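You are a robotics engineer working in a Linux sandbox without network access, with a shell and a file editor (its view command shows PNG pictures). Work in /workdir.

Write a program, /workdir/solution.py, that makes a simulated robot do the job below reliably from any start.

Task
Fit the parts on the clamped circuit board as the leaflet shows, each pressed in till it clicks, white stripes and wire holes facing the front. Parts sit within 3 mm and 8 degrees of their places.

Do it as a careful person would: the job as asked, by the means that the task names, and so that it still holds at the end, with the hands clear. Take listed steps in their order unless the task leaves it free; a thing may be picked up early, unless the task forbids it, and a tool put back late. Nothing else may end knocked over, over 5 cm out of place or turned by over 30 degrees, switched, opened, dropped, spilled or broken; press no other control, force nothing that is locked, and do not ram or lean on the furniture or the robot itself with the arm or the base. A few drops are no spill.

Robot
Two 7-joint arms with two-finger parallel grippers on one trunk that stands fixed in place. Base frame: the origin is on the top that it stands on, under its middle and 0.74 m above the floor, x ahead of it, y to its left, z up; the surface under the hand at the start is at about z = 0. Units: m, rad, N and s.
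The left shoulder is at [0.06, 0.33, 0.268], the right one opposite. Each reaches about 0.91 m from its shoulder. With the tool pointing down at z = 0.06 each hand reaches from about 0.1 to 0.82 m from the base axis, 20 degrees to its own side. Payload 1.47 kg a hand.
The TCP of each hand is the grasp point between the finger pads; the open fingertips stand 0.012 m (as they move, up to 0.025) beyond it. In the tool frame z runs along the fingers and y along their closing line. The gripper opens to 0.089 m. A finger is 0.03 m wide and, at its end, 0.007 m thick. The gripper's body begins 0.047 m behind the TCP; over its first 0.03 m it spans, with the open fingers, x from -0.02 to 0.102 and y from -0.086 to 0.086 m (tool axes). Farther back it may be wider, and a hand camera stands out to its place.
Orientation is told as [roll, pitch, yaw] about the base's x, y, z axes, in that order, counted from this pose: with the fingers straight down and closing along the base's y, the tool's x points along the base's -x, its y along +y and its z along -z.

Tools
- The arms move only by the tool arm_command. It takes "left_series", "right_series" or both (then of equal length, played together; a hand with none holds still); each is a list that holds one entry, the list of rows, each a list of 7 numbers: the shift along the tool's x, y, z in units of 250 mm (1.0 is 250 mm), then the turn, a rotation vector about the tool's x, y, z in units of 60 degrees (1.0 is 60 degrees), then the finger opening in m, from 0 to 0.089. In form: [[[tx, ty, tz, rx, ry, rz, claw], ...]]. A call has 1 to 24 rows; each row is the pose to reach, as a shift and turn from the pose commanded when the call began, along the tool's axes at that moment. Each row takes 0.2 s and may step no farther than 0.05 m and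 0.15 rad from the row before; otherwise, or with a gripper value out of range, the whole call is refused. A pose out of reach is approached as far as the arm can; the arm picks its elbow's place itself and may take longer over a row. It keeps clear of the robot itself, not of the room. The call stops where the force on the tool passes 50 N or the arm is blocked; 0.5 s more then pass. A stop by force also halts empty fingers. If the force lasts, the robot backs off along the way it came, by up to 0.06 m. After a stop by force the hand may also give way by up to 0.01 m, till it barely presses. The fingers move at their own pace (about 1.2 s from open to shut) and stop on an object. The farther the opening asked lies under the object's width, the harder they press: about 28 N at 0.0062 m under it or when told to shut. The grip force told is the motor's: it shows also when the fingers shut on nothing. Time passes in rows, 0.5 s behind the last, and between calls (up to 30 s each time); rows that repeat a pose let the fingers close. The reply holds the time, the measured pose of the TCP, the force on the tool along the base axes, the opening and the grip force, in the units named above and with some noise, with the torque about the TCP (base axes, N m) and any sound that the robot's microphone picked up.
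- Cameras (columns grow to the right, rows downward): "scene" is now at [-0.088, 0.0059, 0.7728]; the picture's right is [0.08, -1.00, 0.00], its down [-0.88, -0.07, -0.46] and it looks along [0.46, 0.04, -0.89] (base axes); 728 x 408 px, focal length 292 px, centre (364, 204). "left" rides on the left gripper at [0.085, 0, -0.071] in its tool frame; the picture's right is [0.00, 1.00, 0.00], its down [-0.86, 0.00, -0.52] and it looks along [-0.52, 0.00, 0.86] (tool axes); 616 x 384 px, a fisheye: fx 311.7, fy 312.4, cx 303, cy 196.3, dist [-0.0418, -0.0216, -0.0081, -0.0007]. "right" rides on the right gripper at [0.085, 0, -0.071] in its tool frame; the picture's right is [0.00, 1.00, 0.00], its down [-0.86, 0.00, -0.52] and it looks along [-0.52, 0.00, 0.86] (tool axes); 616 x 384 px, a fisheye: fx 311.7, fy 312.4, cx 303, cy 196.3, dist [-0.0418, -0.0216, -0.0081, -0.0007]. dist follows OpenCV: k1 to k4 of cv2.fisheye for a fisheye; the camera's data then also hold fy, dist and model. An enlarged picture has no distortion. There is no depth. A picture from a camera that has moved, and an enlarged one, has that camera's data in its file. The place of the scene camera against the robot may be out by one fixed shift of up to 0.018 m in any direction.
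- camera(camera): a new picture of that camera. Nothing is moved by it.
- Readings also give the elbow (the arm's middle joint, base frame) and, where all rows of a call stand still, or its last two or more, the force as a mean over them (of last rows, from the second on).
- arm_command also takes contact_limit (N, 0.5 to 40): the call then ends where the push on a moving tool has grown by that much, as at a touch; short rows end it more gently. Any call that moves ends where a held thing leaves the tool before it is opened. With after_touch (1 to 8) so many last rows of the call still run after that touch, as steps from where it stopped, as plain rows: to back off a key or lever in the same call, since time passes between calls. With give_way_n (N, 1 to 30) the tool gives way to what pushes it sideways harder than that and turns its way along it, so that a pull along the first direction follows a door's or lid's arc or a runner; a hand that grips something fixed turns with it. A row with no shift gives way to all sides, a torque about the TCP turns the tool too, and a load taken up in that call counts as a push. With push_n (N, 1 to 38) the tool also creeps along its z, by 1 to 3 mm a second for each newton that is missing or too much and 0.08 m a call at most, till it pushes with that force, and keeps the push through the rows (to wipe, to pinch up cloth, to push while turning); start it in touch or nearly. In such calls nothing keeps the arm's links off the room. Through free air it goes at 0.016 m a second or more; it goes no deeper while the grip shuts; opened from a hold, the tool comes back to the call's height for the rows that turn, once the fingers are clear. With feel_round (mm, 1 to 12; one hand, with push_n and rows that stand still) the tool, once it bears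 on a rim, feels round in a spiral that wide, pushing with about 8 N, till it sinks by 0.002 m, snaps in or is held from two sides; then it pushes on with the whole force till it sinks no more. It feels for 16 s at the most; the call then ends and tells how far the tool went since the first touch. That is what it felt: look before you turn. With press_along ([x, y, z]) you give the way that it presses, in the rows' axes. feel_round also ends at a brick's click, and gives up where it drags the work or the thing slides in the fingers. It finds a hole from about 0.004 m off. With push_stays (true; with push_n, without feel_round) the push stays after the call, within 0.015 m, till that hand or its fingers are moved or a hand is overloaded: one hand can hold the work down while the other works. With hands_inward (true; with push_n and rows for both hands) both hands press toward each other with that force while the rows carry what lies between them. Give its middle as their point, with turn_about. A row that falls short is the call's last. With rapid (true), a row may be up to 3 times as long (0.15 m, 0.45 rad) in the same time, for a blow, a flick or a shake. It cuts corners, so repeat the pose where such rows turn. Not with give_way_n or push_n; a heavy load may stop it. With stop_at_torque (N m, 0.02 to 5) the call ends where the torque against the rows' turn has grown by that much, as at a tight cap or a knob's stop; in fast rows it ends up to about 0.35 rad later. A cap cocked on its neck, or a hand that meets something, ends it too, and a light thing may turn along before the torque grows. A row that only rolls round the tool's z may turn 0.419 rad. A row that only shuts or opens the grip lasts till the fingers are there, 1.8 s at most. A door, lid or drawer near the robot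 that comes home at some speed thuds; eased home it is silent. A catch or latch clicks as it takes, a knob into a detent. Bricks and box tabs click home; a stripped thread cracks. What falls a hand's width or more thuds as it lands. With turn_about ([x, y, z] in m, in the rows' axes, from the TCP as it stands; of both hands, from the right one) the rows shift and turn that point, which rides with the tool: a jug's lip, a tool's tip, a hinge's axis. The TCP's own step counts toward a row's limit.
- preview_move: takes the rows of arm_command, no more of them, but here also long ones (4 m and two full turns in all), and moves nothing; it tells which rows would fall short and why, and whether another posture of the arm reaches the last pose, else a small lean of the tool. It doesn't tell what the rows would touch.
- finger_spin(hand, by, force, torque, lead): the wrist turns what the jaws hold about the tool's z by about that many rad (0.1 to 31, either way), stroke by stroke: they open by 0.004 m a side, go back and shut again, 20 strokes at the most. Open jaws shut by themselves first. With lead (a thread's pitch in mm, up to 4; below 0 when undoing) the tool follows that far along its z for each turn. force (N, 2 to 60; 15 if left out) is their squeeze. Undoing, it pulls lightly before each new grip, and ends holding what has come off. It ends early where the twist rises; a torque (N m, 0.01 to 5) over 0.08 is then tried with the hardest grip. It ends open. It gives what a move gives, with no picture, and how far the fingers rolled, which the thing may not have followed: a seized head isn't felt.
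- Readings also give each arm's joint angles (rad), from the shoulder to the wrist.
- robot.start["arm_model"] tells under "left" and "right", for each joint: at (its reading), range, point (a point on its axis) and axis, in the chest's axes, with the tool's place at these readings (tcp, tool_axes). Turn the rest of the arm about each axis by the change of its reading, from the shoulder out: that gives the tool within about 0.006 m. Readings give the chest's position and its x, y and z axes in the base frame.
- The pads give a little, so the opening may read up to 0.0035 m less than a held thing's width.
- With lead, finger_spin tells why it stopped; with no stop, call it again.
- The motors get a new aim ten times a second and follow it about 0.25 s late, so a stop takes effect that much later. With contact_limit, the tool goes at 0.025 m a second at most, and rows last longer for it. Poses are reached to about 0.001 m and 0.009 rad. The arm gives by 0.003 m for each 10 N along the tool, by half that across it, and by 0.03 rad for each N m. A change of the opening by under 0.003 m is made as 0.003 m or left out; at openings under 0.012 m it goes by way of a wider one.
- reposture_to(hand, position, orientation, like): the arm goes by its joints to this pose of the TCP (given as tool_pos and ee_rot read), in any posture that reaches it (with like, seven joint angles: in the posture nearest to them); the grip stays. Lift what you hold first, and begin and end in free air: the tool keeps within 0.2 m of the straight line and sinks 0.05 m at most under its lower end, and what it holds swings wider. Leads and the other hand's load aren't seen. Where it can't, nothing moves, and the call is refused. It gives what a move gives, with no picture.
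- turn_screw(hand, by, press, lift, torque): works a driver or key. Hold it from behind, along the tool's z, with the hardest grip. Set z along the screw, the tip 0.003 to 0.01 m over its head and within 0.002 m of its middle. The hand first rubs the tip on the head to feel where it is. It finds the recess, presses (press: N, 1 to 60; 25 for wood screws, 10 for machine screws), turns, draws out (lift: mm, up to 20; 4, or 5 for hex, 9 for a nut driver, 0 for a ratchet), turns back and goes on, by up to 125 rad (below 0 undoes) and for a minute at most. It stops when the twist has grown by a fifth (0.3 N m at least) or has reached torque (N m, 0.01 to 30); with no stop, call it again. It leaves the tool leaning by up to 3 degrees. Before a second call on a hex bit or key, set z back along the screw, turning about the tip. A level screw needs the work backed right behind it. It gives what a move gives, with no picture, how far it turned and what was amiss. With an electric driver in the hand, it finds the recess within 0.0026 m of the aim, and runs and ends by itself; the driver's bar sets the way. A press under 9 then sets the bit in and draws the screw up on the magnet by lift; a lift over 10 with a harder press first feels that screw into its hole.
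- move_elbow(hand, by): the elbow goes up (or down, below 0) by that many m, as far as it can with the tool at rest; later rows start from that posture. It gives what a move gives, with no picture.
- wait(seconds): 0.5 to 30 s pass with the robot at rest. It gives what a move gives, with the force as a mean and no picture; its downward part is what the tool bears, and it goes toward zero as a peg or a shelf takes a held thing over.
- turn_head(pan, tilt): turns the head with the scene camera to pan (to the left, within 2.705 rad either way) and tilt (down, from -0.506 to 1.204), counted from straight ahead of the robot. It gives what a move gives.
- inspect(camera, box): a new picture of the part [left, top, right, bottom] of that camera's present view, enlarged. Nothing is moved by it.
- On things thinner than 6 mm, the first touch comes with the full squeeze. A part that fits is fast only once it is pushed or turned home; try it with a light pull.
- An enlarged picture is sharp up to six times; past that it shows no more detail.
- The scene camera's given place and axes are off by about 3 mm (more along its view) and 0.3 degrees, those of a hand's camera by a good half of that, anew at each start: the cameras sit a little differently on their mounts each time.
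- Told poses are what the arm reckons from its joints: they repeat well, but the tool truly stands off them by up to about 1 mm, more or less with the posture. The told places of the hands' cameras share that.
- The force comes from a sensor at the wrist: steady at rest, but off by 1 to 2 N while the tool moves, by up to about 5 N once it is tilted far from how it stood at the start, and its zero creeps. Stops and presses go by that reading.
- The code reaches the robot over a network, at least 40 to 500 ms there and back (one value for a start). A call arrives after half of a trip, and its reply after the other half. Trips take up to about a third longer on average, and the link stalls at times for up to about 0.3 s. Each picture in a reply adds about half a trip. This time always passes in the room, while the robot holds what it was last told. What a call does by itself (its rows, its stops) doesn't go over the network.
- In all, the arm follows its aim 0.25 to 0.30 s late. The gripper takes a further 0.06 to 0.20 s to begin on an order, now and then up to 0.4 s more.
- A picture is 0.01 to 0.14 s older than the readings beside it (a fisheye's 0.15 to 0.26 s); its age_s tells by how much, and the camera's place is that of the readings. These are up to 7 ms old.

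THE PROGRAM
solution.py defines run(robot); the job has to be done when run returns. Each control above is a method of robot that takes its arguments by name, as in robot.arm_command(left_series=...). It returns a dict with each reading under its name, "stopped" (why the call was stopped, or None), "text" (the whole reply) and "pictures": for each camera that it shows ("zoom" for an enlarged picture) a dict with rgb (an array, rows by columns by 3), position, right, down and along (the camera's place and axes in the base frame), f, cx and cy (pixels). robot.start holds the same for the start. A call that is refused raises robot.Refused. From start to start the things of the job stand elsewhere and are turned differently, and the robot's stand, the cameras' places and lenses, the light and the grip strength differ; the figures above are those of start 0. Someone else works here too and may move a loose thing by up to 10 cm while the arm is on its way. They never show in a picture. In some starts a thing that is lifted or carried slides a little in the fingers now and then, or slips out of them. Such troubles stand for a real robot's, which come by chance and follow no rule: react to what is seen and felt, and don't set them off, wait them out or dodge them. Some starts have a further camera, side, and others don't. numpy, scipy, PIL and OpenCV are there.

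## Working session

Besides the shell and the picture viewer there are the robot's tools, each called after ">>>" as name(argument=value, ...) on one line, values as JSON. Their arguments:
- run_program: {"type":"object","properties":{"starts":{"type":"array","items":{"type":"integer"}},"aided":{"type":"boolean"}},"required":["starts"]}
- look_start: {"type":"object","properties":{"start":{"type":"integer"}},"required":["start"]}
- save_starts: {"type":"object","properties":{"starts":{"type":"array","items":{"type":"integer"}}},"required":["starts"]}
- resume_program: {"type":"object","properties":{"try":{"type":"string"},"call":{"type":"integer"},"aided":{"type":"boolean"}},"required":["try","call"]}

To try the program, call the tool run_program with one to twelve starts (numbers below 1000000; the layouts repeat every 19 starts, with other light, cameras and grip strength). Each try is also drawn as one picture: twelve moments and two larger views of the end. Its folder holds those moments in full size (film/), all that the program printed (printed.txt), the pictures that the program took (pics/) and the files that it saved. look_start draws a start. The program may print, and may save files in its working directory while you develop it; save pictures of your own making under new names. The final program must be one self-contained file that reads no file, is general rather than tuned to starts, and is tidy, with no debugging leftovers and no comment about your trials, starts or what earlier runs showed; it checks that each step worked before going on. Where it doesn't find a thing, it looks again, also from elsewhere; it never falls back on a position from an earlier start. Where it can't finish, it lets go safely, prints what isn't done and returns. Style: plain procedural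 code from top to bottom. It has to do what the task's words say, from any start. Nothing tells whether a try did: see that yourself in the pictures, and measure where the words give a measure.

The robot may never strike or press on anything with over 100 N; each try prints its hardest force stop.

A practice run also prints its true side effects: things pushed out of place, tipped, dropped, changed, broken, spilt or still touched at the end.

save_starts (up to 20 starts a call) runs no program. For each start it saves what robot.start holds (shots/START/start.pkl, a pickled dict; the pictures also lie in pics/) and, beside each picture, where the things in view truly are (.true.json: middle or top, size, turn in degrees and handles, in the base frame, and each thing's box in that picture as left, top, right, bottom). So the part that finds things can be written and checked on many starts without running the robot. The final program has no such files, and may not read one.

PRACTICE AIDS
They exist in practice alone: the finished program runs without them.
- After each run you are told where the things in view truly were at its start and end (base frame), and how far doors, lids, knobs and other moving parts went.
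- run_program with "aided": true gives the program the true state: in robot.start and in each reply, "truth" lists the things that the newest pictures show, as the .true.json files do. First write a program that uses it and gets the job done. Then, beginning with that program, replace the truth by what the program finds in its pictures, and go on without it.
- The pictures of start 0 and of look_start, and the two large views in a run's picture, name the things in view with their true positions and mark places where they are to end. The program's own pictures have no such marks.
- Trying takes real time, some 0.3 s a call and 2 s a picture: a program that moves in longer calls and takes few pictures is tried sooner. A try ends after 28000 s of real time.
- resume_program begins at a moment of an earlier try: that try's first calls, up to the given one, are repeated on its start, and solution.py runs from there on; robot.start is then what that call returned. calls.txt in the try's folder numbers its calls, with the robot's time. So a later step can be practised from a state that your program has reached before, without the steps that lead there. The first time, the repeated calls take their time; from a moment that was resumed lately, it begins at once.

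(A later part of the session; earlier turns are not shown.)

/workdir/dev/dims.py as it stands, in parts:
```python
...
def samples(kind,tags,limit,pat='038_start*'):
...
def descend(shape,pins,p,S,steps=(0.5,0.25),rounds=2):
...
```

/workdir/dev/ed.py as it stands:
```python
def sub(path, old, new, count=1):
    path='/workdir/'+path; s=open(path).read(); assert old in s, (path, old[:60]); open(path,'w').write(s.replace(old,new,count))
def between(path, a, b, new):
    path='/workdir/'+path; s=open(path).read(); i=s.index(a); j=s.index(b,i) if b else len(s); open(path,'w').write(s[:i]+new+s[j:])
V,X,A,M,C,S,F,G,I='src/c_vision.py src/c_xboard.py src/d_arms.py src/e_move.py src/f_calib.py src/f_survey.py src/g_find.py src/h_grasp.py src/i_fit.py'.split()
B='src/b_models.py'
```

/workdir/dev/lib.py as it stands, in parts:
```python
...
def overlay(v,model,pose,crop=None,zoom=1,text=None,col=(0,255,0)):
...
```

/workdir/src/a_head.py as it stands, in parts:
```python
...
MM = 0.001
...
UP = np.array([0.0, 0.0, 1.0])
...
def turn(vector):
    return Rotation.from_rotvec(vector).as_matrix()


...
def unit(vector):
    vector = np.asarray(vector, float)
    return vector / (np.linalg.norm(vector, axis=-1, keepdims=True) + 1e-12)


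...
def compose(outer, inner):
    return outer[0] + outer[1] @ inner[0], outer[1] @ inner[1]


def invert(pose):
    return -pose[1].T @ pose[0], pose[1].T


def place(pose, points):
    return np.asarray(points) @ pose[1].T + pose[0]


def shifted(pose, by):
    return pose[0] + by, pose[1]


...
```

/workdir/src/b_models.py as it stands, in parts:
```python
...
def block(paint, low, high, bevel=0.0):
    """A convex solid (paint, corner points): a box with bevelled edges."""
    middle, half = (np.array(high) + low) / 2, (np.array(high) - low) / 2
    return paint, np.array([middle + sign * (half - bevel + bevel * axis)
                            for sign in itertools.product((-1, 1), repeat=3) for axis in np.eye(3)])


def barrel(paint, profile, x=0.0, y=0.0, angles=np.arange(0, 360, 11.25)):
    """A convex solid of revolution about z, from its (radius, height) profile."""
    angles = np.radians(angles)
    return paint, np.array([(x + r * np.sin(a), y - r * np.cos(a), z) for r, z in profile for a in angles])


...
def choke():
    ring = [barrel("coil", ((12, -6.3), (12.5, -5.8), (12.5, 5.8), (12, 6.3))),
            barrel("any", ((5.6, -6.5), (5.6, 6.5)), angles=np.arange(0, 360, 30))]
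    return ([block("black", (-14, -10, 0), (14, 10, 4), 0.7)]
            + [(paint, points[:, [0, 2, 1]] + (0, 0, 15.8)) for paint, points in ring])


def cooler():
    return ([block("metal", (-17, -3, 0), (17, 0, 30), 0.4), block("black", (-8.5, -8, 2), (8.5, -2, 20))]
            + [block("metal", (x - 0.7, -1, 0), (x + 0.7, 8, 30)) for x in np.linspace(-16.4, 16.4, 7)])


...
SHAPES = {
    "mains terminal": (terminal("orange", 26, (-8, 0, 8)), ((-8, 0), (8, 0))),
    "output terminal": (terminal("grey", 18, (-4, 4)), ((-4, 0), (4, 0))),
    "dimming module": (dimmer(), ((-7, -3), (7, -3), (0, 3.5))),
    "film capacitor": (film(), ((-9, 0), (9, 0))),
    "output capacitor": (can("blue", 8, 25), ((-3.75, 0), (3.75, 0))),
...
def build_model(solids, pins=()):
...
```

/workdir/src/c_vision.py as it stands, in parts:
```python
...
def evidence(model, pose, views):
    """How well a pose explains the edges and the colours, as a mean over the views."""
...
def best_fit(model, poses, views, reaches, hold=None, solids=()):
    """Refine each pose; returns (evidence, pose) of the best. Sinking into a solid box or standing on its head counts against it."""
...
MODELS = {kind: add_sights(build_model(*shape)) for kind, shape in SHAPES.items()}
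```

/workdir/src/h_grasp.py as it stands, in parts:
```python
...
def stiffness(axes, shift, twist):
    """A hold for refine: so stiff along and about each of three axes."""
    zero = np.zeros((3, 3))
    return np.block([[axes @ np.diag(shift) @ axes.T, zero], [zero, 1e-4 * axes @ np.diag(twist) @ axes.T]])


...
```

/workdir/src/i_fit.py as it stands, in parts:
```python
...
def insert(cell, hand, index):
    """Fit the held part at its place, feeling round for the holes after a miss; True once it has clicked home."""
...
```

```bash
cd /workdir/dev; export OMP_NUM_THREADS=1 OPENBLAS_NUM_THREADS=1; cat > t2.py <<'EOF'
from t1 import *
def shape(p):
    R,t,b=p['R'],p['t'],p['b']
    ring=[barrel("core", ((R-b, -t), (R, b-t), (R, t-b), (R-b, t)),angles=np.arange(0,360,15)), barrel("any", ((p['r'], -t-0.1), (p['r'], t+0.1)), angles=np.arange(0, 360, 22.5))]
    W,T,a=p['W'],p['T'],p['a']*3
    wire=block("coil",(p['w'],-p['d']/4,-T),(W,p['d']/4,T))[1]
    for side in (0,180):
        ring+=[("coil",wire@turn(UP*np.radians(side+x))) for x in np.linspace(-a,a,10)]
    return [block("black", (-14, -10, 0), (14, 10, p['bz']), p['bb'])] + [(paint, points[:, [0, 2, 1]] + (0, 0, p['c'])) for paint, points in ring]
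p=dict(c=16,R=11.25,t=5.5,b=0.8,r=6,W=12.3,w=5,T=6.3,a=20,d=2.4,bz=4,bb=0.7)
if __name__=='__main__':
  m=build_model(shape(p),pins)
  S=samples('ring choke',('lastlook',),10)+samples('ring choke',('inhand',),60)
  S=[D for D in S if evidence(MODELS['ring choke'],D['pose'],D['views'])>55]; print(len(S))
  p=descend(shape,pins,p,S)
  m=build_model(shape(p),pins)
  ims=[]
  for D in samples('ring choke',('inhand',),60):
    v=D['views'][0]; T=v['tool']; mid=place(D['start'],m['middle']); v['inhand']=True
    s=compose(invert(T),D['start'])
    if abs(s[1][2,2])<0.7: continue
    out=[]
    for a in (-0.2,-0.1,0,0.1,0.2):
        st=compose((mid,turn(a*T[1][:,1])),shifted(D['start'],-mid))
        sc,pose=best_fit(m,[st],[v],(1.5,0.8,0.5),stiffness(T[1],(1.5,10,1.5),(300,3,300)))
        b=compose(invert(T),pose)
        out.append((sc,np.degrees(np.arcsin(b[1][0,2])),b[0]/MM,pose))
    best=max(out,key=lambda o:o[0])
    print(D['name'],'start tilt',round(np.degrees(np.arcsin(s[1][0,2])),1),(s[0]/MM).round(1),[f'{o[0]:.0f}@{o[1]:+.1f}' for o in out],best[2].round(1))
    ims.append(cv2.resize(overlay(v,m,best[3],23,2),(480,480),interpolation=cv2.INTER_AREA))
  ims=ims[::3]
  cv2.imwrite('../pics/m.png',np.vstack([np.hstack(ims[i:i+4]) for i in (0,4)]))
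EOF
python t2.py
```

```text
20
start 116.41028658521847
0.5 123.4 {'c': 16.5, 'R': 11.75, 't': 5.5, 'b': 0.8, 'r': 6, 'W': 12.3, 'w': 6.0, 'T': 6.3, 'a': 20, 'd': 2.9, 'bz': 4, 'bb': 0.7}
0.5 123.6 {'c': 16.5, 'R': 11.75, 't': 5.5, 'b': 0.8, 'r': 6, 'W': 12.3, 'w': 6.0, 'T': 6.3, 'a': 20.5, 'd': 2.9, 'bz': 4, 'bb': 0.7}
0.25 124.6 {'c': 16.25, 'R': 11.75, 't': 5.5, 'b': 0.8, 'r': 6, 'W': 12.3, 'w': 6.0, 'T': 6.3, 'a': 20.5, 'd': 2.9, 'bz': 3.75, 'bb': 0.7}
0.25 124.6 {'c': 16.25, 'R': 11.75, 't': 5.5, 'b': 0.8, 'r': 6, 'W': 12.3, 'w': 6.0, 'T': 6.3, 'a': 20.5, 'd': 2.9, 'bz': 3.75, 'bb': 0.7}
('038_start58', 47, 'inhand') start tilt 3.4 [-1.3 -0.  31.7] ['41@+11.5', '45@+10.2', '44@+7.0', '36@+3.7', '14@-3.0'] [-3.   0.  31.5]
('038_start58', 48, 'inhand') start tilt 4.8 [-5.7 -0.  35.8] ['47@+14.2', '67@+10.5', '74@+4.8', '68@+3.0', '49@-1.8'] [-5.7 -0.1 36. ]
('038_start58', 52, 'inhand') start tilt -0.2 [-0.3 -0.  32.6] ['36@+9.1', '43@+5.3', '43@+1.5', '33@-6.3', '26@-12.4'] [-1.5  0.  32.8]
('038_start60', 40, 'inhand') start tilt 4.1 [-1.3  0.  31.8] ['50@+15.4', '64@+9.6', '63@+6.9', '54@+3.4', '36@-2.0'] [-2.7 -0.  31.8]
('038_start60', 41, 'inhand') start tilt 5.1 [-1.1  0.  31. ] ['48@+16.1', '59@+10.3', '58@+7.2', '50@+4.0', '29@-1.2'] [-2.3  0.  31. ]
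('038_start61', 65, 'inhand') start tilt 0.0 [-0.5  0.  32.5] ['80@+10.2', '79@+9.4', '64@+5.2', '73@-2.6', '52@-8.4'] [-2.7  0.  32.4]
('038_start61', 66, 'inhand') start tilt 15.4 [-6.7  0.  35. ] ['41@+21.1', '56@+17.3', '78@+13.0', '79@+12.3', '88@+4.7'] [-4.5  0.1 35.8]
('038_start61', 67, 'inhand') start tilt 15.5 [-2.8  0.  30.6] ['40@+21.5', '57@+17.6', '63@+16.3', '74@+10.5', '63@+6.6'] [-1.7 -0.  31.4]
('038_start61', 68, 'inhand') start tilt 32.3 [-8.2  0.  35.9] ['3@+39.9', '-17@+37.7', '4@+31.3', '11@+27.1', '25@+19.7'] [-6.4  0.1 36.7]
('038_start61', 69, 'inhand') start tilt 33.3 [-4.9  0.  32.1] ['-2@+40.8', '-1@+39.7', '-2@+33.4', '9@+29.1', '12@+18.7'] [-2.2  0.1 33.5]
('038_start61', 70, 'inhand') start tilt 33.7 [-7.8 -0.  35.3] ['5@+40.0', '2@+39.5', '4@+31.9', '14@+27.9', '20@+22.7'] [-6.2  0.1 36.2]
('038_start62', 64, 'inhand') start tilt 12.3 [-4.3 -0.  32.5] ['51@+21.6', '69@+15.3', '70@+13.8', '63@+12.5', '52@+8.8'] [-5.   0.  32.4]
('038_start63', 51, 'inhand') start tilt 2.4 [-1.4 -0.  30.6] ['34@+14.3', '35@+9.9', '31@+5.3', '23@-3.0', '22@-6.0'] [-3.5  0.1 30.4]
('038_start63', 52, 'inhand') start tilt 2.8 [-6.5  0.  35.1] ['40@+16.2', '49@+6.1', '53@+1.7', '48@-4.0', '41@-10.3'] [-5.9  0.1 35.4]
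('038_start64', 35, 'inhand') start tilt 0.3 [ 0.5 -0.  35.3] ['53@+9.0', '80@+5.4', '80@+2.9', '73@+1.2', '46@-4.5'] [-1.2 -0.  34.9]
('038_start64', 36, 'inhand') start tilt 11.9 [-5.4 -0.  37.6] ['37@+22.1', '61@+14.1', '84@+9.1', '94@+6.4', '98@+0.2'] [-2.9 -0.1 38. ]
('038_start64', 37, 'inhand') start tilt 11.0 [-4.1 -0.1 36.1] ['37@+21.7', '60@+13.6', '87@+8.9', '87@+7.7', '96@+0.6'] [-2.  -0.1 36.6]
('038_start66', 34, 'inhand') start tilt 4.0 [-1.5  0.  31.1] ['57@+14.0', '70@+8.4', '67@+5.7', '53@+2.1', '34@-3.1'] [-2.3  0.1 31.4]
('038_start67', 41, 'inhand') start tilt -12.5 [ 5.7  0.  33. ] ['56@-1.7', '57@-6.2', '59@-13.5', '37@-20.1', '35@-24.0'] [ 6.   0.1 33.3]
('038_start69', 45, 'inhand') start tilt -0.1 [ 0.6 -0.  33. ] ['77@+9.9', '80@+8.4', '67@+4.8', '62@-3.7', '46@-8.4'] [-1.3  0.1 33.3]
('038_start69', 46, 'inhand') start tilt -0.6 [-2.5  0.1 38.9] ['62@+11.3', '78@+1.4', '93@-1.9', '89@-4.3', '79@-8.0'] [-2.4  0.1 38.5]
('038_start69', 47, 'inhand') start tilt -1.0 [ 1.1  0.2 34.2] ['76@+5.5', '86@+3.6', '87@+1.1', '69@-2.7', '62@-6.3'] [ 0.4  0.2 34.3]
('038_start70', 34, 'inhand') start tilt 0.5 [ 0.1 -0.  33.1] ['61@+7.2', '73@+4.3', '75@+2.7', '59@-0.5', '46@-4.7'] [-0.8 -0.1 33.2]
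('038_start73', 54, 'inhand') start tilt -0.2 [ 0.9  0.  34.2] ['66@+10.1', '73@+5.3', '67@+2.3', '55@-1.6', '37@-6.8'] [-0.   0.1 34.5]
('038_start73', 55, 'inhand') start tilt 11.7 [-4.2  0.  37.2] ['37@+21.5', '60@+13.8', '90@+8.6', '92@+6.4', '98@+0.0'] [-1.6 -0.  37.8]
('038_start73', 56, 'inhand') start tilt 11.1 [-2.4  0.  35.1] ['31@+21.7', '51@+13.4', '75@+9.3', '76@+8.0', '81@+1.1'] [-0.3  0.1 35.8]
('038_start73', 57, 'inhand') start tilt 10.2 [-4.9  0.1 38.4] ['45@+20.0', '58@+16.4', '91@+6.9', '89@+4.6', '87@+2.9'] [-4.3  0.1 38.1]
('038_start73', 58, 'inhand') start tilt 9.9 [-1.7  0.1 34.6] ['30@+21.4', '50@+13.0', '72@+9.2', '82@+3.2', '78@+0.8'] [-0.3  0.2 35.1]
('038_start73', 59, 'inhand') start tilt 10.1 [-4.6  0.1 37.9] ['40@+20.4', '56@+16.1', '89@+7.1', '86@+4.4', '85@+3.1'] [-4.1  0.1 37.7]
('038_start75', 34, 'inhand') start tilt -10.9 [ 4.2  0.  34.3] ['63@+3.1', '59@-2.2', '39@-5.4', '24@-9.7', '-8@-18.7'] [ 1.   0.1 34.6]
('038_start75', 35, 'inhand') start tilt -10.7 [ 1.   0.1 40.4] ['56@-2.8', '72@-7.8', '84@-12.4', '77@-16.3', '69@-20.6'] [ 1.5  0.  40. ]
```

View /workdir/pics/m.png

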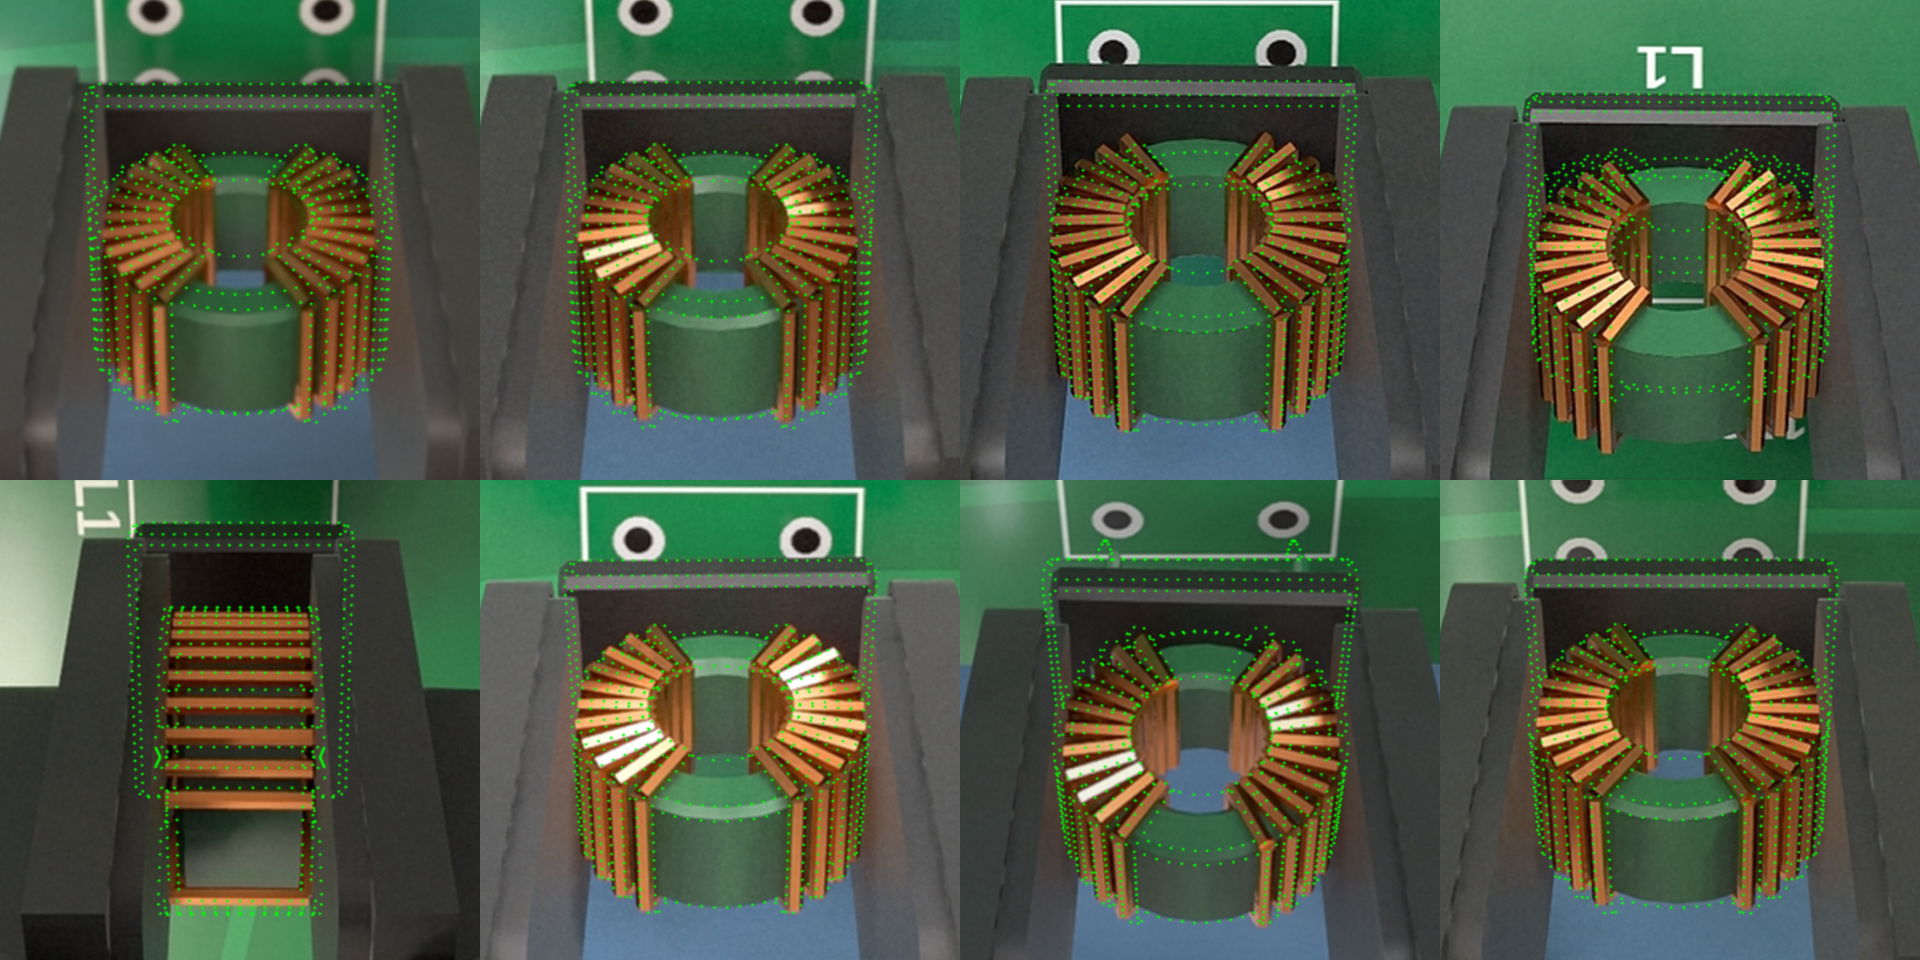

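```bash
cd /workdir/dev; export OMP_NUM_THREADS=1 OPENBLAS_NUM_THREADS=1; cat > t3.py <<'EOF'
import t1,t2
from t1 import *
ms=[build_model(t1.shape(dict(t1.p,R=11.4,t=5.5,W=12.3,a=10.4,c=16.2)),pins),build_model(t2.shape(dict(t2.p,R=11.5,t=5.5,W=12.3,a=20.3,c=16.2,w=5.5,d=2.7)),pins)]
ims=[]
for D in samples('ring choke',('inhand',),60):
    v=D['views'][0]; T=v['tool']; v['inhand']=True
    s=compose(invert(T),D['start'])
    if abs(s[1][2,2])<0.7: continue
    txt=[]
    for m in ms:
        mid=place(D['start'],m['middle']); out=[]
        for a in (-0.2,-0.1,0,0.1,0.2):
          for dz in (-6,-3,0,3,6,9):
            st=compose((mid+dz*MM*unit(mid-v['at']),turn(a*T[1][:,1])),shifted(D['start'],-mid))
            sc,pose=best_fit(m,[st],[v],(1.5,0.8,0.5),stiffness(T[1],(0.3,10,0.3),(300,1,300)))
            b=compose(invert(T),pose)
            out.append((sc,np.degrees(np.arcsin(b[1][0,2])),b[0]/MM,pose))
        out.sort(key=lambda o:-o[0])
        txt.append(' '.join(f'{o[0]:.0f}@{o[1]:+.0f}({o[2][0]:+.1f},{o[2][2]:.1f})' for o in out[:3]))
        if m is ms[1]: ims.append(cv2.resize(overlay(v,m,out[0][3],23,2),(480,480),interpolation=cv2.INTER_AREA))
    print(D['name'][0][-2:],D['name'][1],f'{np.degrees(np.arcsin(s[1][0,2])):+.0f}({s[0][0]/MM:+.1f},{s[0][2]/MM:.1f})',' | '.join(txt))
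ims=ims[::3]
cv2.imwrite('../pics/m.png',np.vstack([np.hstack(ims[i:i+4]) for i in (0,4)]))
EOF
python t3.py
```

```text
58 47 +3(-1.3,31.7) 42@+6(-8.7,37.9) 42@+3(-5.6,36.5) 42@+2(-5.7,36.7) | 72@+2(-6.8,38.1) 72@+3(-5.7,36.5) 70@+9(-8.9,37.7)
58 48 +5(-5.7,35.8) 46@+3(-5.6,36.2) 45@+3(-5.7,36.5) 44@+2(-6.6,37.7) | 84@+5(-10.0,39.8) 81@+4(-11.1,41.4) 79@+2(-6.8,38.0)
58 52 -0(-0.3,32.6) 27@+2(-2.4,35.1) 25@+3(-1.1,32.9) 25@+4(-5.8,37.3) | 58@+0(-7.2,40.2) 56@+2(-5.6,37.4) 52@-10(-4.6,39.3)
60 40 +4(-1.3,31.8) 44@+2(-5.0,36.4) 44@+3(-5.0,36.2) 43@+6(-8.2,37.8) | 88@+6(-8.4,38.1) 88@+3(-5.2,36.5) 84@+8(-8.2,37.4)
60 41 +5(-1.1,31.0) 45@+2(-4.9,36.2) 45@+3(-4.9,35.9) 44@+3(-4.8,35.7) | 89@+3(-5.0,36.0) 88@+6(-8.0,37.4) 87@+2(-5.0,36.3)
61 65 +0(-0.5,32.5) 46@-1(-0.5,33.8) 43@+4(-4.9,36.5) 42@+5(+0.5,31.2) | 90@+2(-5.2,37.4) 88@+5(-4.9,36.3) 87@+1(-6.1,38.6)
61 66 +15(-6.7,35.0) 39@+4(-4.4,35.9) 35@+7(-3.2,33.8) 35@+8(-7.4,37.0) | 89@+2(-4.7,36.6) 88@+6(-7.6,37.6) 87@+9(-3.2,33.5)
61 67 +15(-2.8,30.6) 35@+9(-7.3,36.9) 34@+8(-7.4,37.4) 34@+7(-3.1,34.0) | 86@+9(-7.5,37.3) 85@+6(-7.6,37.9) 84@+10(-6.4,35.8)
61 68 +32(-8.2,35.9) 35@+23(-12.3,44.1) 34@+26(-8.9,39.5) 34@+25(-10.7,41.9) | 33@+14(-1.3,32.6) 31@+19(-6.6,36.9) 30@+19(-4.7,34.4)
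61 69 +33(-4.9,32.1) 33@+26(-9.4,40.0) 30@+27(-7.7,37.6) 29@+27(-7.6,37.4) | 25@+22(-7.2,37.4) 23@+21(-8.4,39.1) 22@+16(-1.9,33.3)
61 70 +34(-7.8,35.3) 38@+24(-11.8,43.5) 37@+25(-10.3,41.3) 35@+26(-8.5,38.8) | 27@+22(-4.4,33.9) 24@+22(-7.7,38.2) 24@+22(-6.1,36.2)
62 64 +12(-4.3,32.5) 43@+6(-7.6,37.1) 42@+9(-7.5,36.4) 42@+10(-7.4,36.1) | 88@+10(-7.7,36.4) 86@+9(-8.7,37.8) 86@+9(-7.8,36.7)
63 51 +2(-1.4,30.6) 28@-3(-6.5,37.5) 27@+3(-7.3,37.1) 26@-4(-6.4,37.7) | 56@-3(-6.6,37.8) 51@+3(-7.3,37.1) 48@+4(-5.6,34.6)
63 52 +3(-6.5,35.1) 26@-0(-5.5,35.3) 26@-1(-5.5,35.5) 25@-2(-5.4,35.6) | 60@-2(-11.5,41.4) 56@-0(-10.2,39.4) 52@+1(-5.7,35.4)
64 35 +0(+0.5,35.3) 47@-0(-2.0,37.2) 47@-2(-2.9,38.7) 47@-1(-2.0,37.5) | 95@-1(-2.7,38.2) 95@-2(-2.7,38.5) 95@-1(-2.1,37.5)
64 36 +12(-5.4,37.6) 44@+0(-1.6,36.4) 44@-1(-2.5,37.9) 41@+2(-5.7,39.7) | 96@-1(-2.5,37.8) 94@-0(-1.8,36.8) 91@+6(-4.6,37.4)
64 37 +11(-4.1,36.1) 47@-0(-1.7,36.5) 41@+2(-5.1,38.5) 41@+2(-6.1,39.9) | 94@-1(-1.8,36.7) 93@+2(-6.2,40.2) 92@+3(-5.3,38.7)
66 34 +4(-1.5,31.1) 47@+1(-4.5,35.7) 44@+5(-7.7,37.0) 44@+3(-3.5,34.1) | 88@+5(-7.9,37.3) 84@+3(-3.6,34.1) 82@+6(-6.7,35.6)
67 41 -13(+5.7,33.0) 39@-12(+3.4,35.0) 36@-10(+3.2,34.7) 35@-17(+4.1,35.0) | 70@-12(+3.2,35.2) 69@-13(+2.5,36.3) 65@-8(+2.8,34.7)
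69 45 -0(+0.6,33.0) 44@-0(+0.5,34.6) 42@+1(-3.8,38.1) 42@+2(-3.7,37.8) | 95@+3(-3.6,37.3) 94@+2(-3.9,38.0) 93@+1(-4.8,39.4)
69 46 -1(-2.5,38.9) 46@-1(-0.5,35.7) 45@-2(-0.6,36.1) 45@-1(+0.3,34.7) | 92@-2(-0.8,36.4) 92@-1(-0.7,36.0) 88@-1(+0.1,34.9)
69 47 -1(+1.1,34.2) 47@-1(-0.5,35.9) 46@-2(-0.5,36.2) 44@-1(+0.3,34.9) | 93@-1(-0.6,36.2) 88@-2(-1.4,37.5) 87@+1(-5.0,39.6)
70 34 +0(+0.1,33.1) 45@-1(-2.6,36.3) 45@-0(-1.7,35.1) 45@-1(-1.7,35.3) | 81@-1(-2.7,36.6) 79@+0(-1.8,35.1) 79@-5(-2.5,37.3)
73 54 -0(+0.9,34.2) 48@-1(-1.0,37.2) 47@-1(-1.0,37.4) 46@+1(-5.2,40.6) | 89@+1(-5.3,40.7) 88@+1(-4.3,39.4) 87@-1(-1.1,37.4)
73 55 +12(-4.2,37.2) 46@+2(-4.6,39.4) 46@+1(-4.7,39.7) 44@+0(-5.7,41.3) | 95@+2(-4.9,40.0) 94@+1(-5.8,41.3) 92@+4(-4.6,39.0)
73 56 +11(-2.4,35.1) 44@+1(-4.7,39.6) 43@+2(-4.6,39.4) 42@+0(-0.4,36.1) | 90@+2(-4.9,39.8) 87@+1(-5.8,41.3) 87@+2(-5.8,41.1)
73 57 +10(-4.9,38.4) 48@-1(-0.7,36.8) 44@+1(-5.0,40.3) 44@+2(-4.1,38.8) | 94@-1(-0.8,37.1) 91@+2(-5.2,40.4) 91@+1(-5.2,40.6)
73 58 +10(-1.7,34.6) 46@-1(-1.1,37.2) 45@+2(-4.4,39.1) 44@+1(-4.5,39.3) | 90@+1(-5.6,40.8) 90@-2(-1.2,37.6) 90@+2(-4.7,39.5)
73 59 +10(-4.6,37.9) 44@+1(-4.8,39.9) 44@-0(-0.5,36.5) 44@+1(-4.9,40.1) | 91@+1(-5.0,40.3) 91@-1(-0.7,36.9) 90@+2(-5.0,40.1)
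75 34 -11(+4.2,34.3) 39@-1(-1.4,38.7) 38@-2(-1.5,39.0) 38@-8(+4.8,34.2) | 80@-0(-1.5,38.5) 80@-7(-2.3,41.2) 78@+1(-0.6,37.2)
75 35 -11(+1.0,40.4) 54@-12(+3.4,37.4) 54@-10(+3.9,36.3) 53@-17(+4.0,37.6) | 91@-12(+3.4,37.4) 87@-14(+3.6,37.7) 86@-13(+2.5,38.8)
```

```bash
cd /workdir && python - <<'EOF'
import sys; sys.path.insert(0,'dev')
from ed import *
between(B,'def choke():','def cooler():','''def choke():
    winding = (5, -6.3), (11.9, -6.3), (12.3, -5.9), (12.3, 5.9), (11.9, 6.3), (5, 6.3)
    ring = [barrel("core", ((10.6, -5.5), (11.4, -4.7), (11.4, 4.7), (10.6, 5.5)), angles=np.arange(0, 360, 15)),
            barrel("any", ((6, -5.6), (6, 5.6)), angles=np.arange(0, 360, 22.5)),
            *(barrel("coil", winding, angles=side + np.linspace(-62, 62, 9)) for side in (90, 270))]
    return ([block("black", (-14, -10, 0), (14, 10, 4), 0.7)]
            + [(paint, points[:, [0, 2, 1]] + (0, 0, 16.2)) for paint, points in ring])


''')
EOF
cd dev; export OMP_NUM_THREADS=1 OPENBLAS_NUM_THREADS=1; cat > t3.py <<'EOF'
from dims import *
S=samples('transistor cooler',('lastlook',),4)+samples('transistor cooler',('inhand',),8)
ims=[]
for D in S:
    v=D['views'][0]; m=MODELS['transistor cooler']; print(D['name'],round(evidence(m,D['pose'],[v])))
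    ims.append(cv2.resize(overlay(v,m,D['pose'],27,2,col=(0,0,255)),(480,480),interpolation=cv2.INTER_AREA))
cv2.imwrite('../pics/m.png',np.vstack([np.hstack(ims[i:i+4]) for i in (0,4,8)]))
EOF
python t3.py
```

```text
('038_start58', 56, 'lastlook') -52
('038_start62', 70, 'lastlook') -28
('038_start62', 87, 'lastlook') 107
('038_start67', 52, 'lastlook') 102
('038_start58', 69, 'inhand') 15
('038_start60', 44, 'inhand') 74
('038_start62', 89, 'inhand') 15
('038_start64', 40, 'inhand') 59
('038_start66', 39, 'inhand') 64
('038_start67', 59, 'inhand') 22
('038_start70', 37, 'inhand') 67
('038_start73', 63, 'inhand') 11
```

View /workdir/pics/m.png

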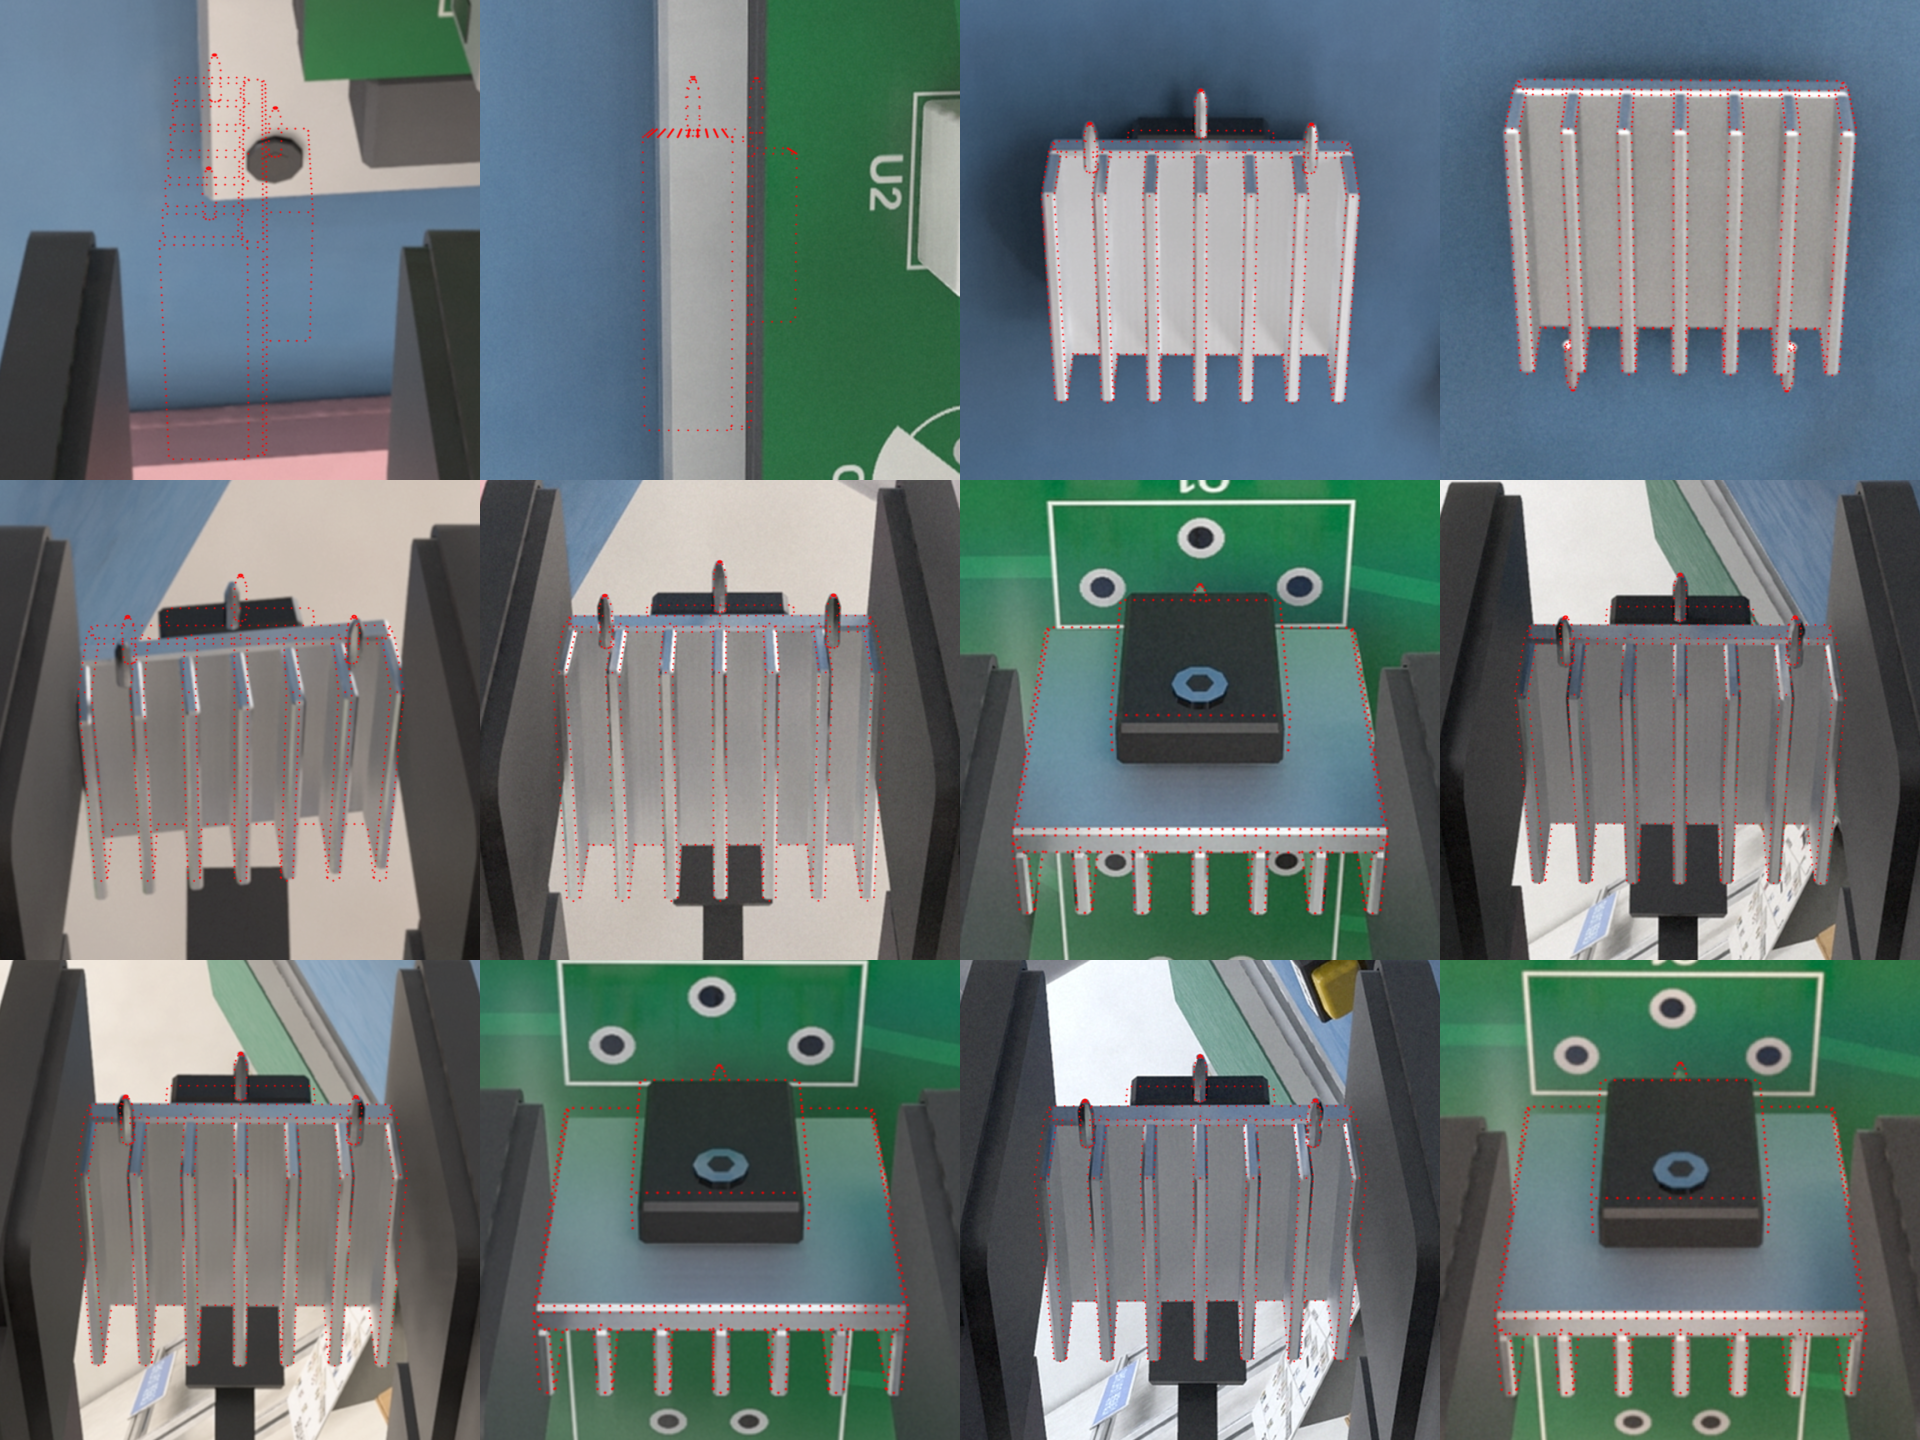

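```bash
cd /workdir/dev; export OMP_NUM_THREADS=1 OPENBLAS_NUM_THREADS=1; cat > t3.py <<'EOF'
from dims import *
def shape(p):
    return ([block("metal", (-17, -p['p0'], 0), (17, p['p1'], 30), p['pb']), block("black", (-p['tx'], -p['ty'], p['z0']), (p['tx'], -2, p['z1']),p['tb']),
             ("any",barrel("any",((p['sr'],p['ty']-1),(p['sr'],p['ty']+p['sh'])),angles=np.arange(0,360,36))[1][:,[0,2,1]]*(1,-1,1)+(0,0,p['sz']))]
            + [block("metal", (x - p['f']/2, -1, 0), (x + p['f']/2, 8, 30)) for x in np.linspace(-p['fx'], p['fx'], 7)])
p=dict(p0=3,p1=0,pb=0.4,tx=8,ty=8,z0=1,z1=21,tb=0.7,sr=2.6,sh=0.5,sz=16,f=1.4,fx=16.3)
pins=SHAPES['transistor cooler'][1]
m0=MODELS['transistor cooler']
S=samples('transistor cooler',('lastlook','inhand'),70)
S=[D for D in S if evidence(m0,D['pose'],D['views'])>(8 if D['name'][2]=='inhand' else 40)][::2]; print(len(S))
p=descend(shape,pins,p,S)
m=build_model(shape(p),pins)
print([(round(evidence(m0,D['pose'],D['views'])),round(evidence(m,D['pose'],D['views']))) for D in S])
ims=[cv2.resize(overlay(D['views'][0],m,D['pose'],27,2,col=(0,0,255)),(640,640),interpolation=cv2.INTER_AREA) for D in S if abs(compose(invert(D['views'][0]['tool']),D['pose'])[1][2,2])>0.8][:3]
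cv2.imwrite('../pics/m.png',np.hstack(ims))
EOF
python t3.py; cd ..; grep -h "examine" runs/038_start{58,62,67}/log.txt | grep cooler | cut -c1-150 | head -50
```

```text
23
start 82.44039581404955
0.5 94.3 {'p0': 3.5, 'p1': -1.0, 'pb': 0.4, 'tx': 8, 'ty': 8, 'z0': 2.0, 'z1': 21.5, 'tb': 0.19999999999999996, 'sr': 2.6, 'sh': 0.5, 'sz': 16, 'f': 1.4, 'fx': 16.3}
0.5 94.3 {'p0': 3.5, 'p1': -1.0, 'pb': 0.4, 'tx': 8, 'ty': 8, 'z0': 2.0, 'z1': 21.5, 'tb': 0.19999999999999996, 'sr': 2.6, 'sh': 0.5, 'sz': 16, 'f': 1.4, 'fx': 16.3}
0.25 98.2 {'p0': 3.5, 'p1': -1.0, 'pb': 0.15000000000000002, 'tx': 7.75, 'ty': 7.75, 'z0': 2.0, 'z1': 21.5, 'tb': 0.19999999999999996, 'sr': 2.6, 'sh': 0.5, 'sz': 16, 'f': 1.15, 'fx': 16.3}
0.25 98.3 {'p0': 3.25, 'p1': -1.0, 'pb': 0.15000000000000002, 'tx': 7.75, 'ty': 7.75, 'z0': 2.0, 'z1': 21.5, 'tb': 0.19999999999999996, 'sr': 2.6, 'sh': 0.5, 'sz': 16, 'f': 1.15, 'fx': 16.3}
[(125, 161), (124, 149), (9, 49), (96, 123), (8, 50), (108, 136), (109, 143), (15, 55), (12, 53), (102, 136), (9, 50), (90, 106), (100, 135), (16, 54), (116, 137), (31, 72), (53, 79), (8, 53), (63, 94), (7, 47), (84, 121), (66, 97), (8, 49)]
703 examine d053 transistor cooler [ 0.641 -0.148  0.012] -> None -99
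711 examine d054 transistor cooler [ 0.61  -0.15   0.012] -> None -99
719 examine d055 transistor cooler [0.329 0.005 0.021] -> transistor cooler 33 [0.315 0.026 0.041] tilt 82
730 examine d057 transistor cooler [ 0.546 -0.152  0.012] -> None -99
741 examine d058 transistor cooler [ 0.682 -0.144  0.012] -> None -99
749 examine d059 transistor cooler [0.315 0.026 0.041] -> transistor cooler 7 [0.331 0.038 0.05 ] tilt 81
781 examine d061 transistor cooler [0.331 0.007 0.021] -> transistor cooler 39 [0.316 0.029 0.043] tilt 92
792 examine d063 transistor cooler [0.316 0.029 0.043] -> transistor cooler 2 [0.328 0.014 0.017] tilt 59
823 examine d065 transistor cooler [0.22  0.171 0.012] -> transistor cooler 109 [0.222 0.175 0.008] tilt 90
843 examine d067 transistor cooler [0.24  0.1   0.012] -> transistor cooler 58 [0.24  0.101 0.009] tilt 86
810 examine d065 transistor cooler [0.232 0.128 0.036] -> transistor cooler 49 [0.215 0.128 0.043] tilt 66
825 examine d067 transistor cooler [0.227 0.163 0.036] -> transistor cooler 50 [0.214 0.161 0.046] tilt 73
840 examine d069 transistor cooler [0.215 0.128 0.043] -> transistor cooler 55 [0.212 0.144 0.051] tilt 81
855 examine d071 transistor cooler [0.212 0.144 0.051] -> transistor cooler 53 [0.211 0.159 0.053] tilt 82
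870 examine d073 transistor cooler [0.211 0.159 0.053] -> transistor cooler 60 [0.211 0.174 0.053] tilt 83
885 examine d075 transistor cooler [0.211 0.174 0.053] -> transistor cooler 60 [0.211 0.179 0.054] tilt 79
899 examine d077 transistor cooler [0.211 0.179 0.054] -> transistor cooler 50 [0.21  0.182 0.055] tilt 78
915 examine d079 transistor cooler [0.21  0.182 0.055] -> transistor cooler 61 [0.21  0.177 0.055] tilt 81
926 examine d081 transistor cooler [0.21  0.177 0.055] -> transistor cooler 45 [0.211 0.206 0.052] tilt 88
944 examine d083 transistor cooler [0.211 0.206 0.052] -> transistor cooler -9 [0.221 0.237 0.038] tilt 103
977 examine d085 transistor cooler [0.346 0.219 0.021] -> bulk capacitor 6 [0.318 0.226 0.033] tilt 92
983 examine d086 transistor cooler [0.412 0.446 0.012] -> transistor cooler 120 [0.413 0.444 0.007] tilt 90
545 examine d042 transistor cooler [0.333 0.137 0.036] -> transistor cooler 10 [0.326 0.166 0.047] tilt 57
551 examine d043 transistor cooler [0.275 0.092 0.036] -> transistor cooler 40 [0.265 0.109 0.037] tilt 83
565 examine d045 transistor cooler [0.265 0.109 0.037] -> transistor cooler 11 [0.265 0.125 0.039] tilt 87
597 examine d047 transistor cooler [0.275 0.092 0.036] -> transistor cooler 51 [0.264 0.098 0.044] tilt 78
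611 examine d049 transistor cooler [0.264 0.098 0.044] -> transistor cooler 10 [0.265 0.139 0.039] tilt 86
643 examine d051 transistor cooler [0.416 0.51  0.012] -> transistor cooler 98 [0.416 0.51  0.007] tilt 91
663 examine d053 transistor cooler [0.36  0.48  0.012] -> transistor cooler 120 [0.36  0.479 0.007] tilt 91
707 examine d056 transistor cooler [0.359 0.465 0.012] -> transistor cooler 123 [0.358 0.465 0.007] tilt 90
```

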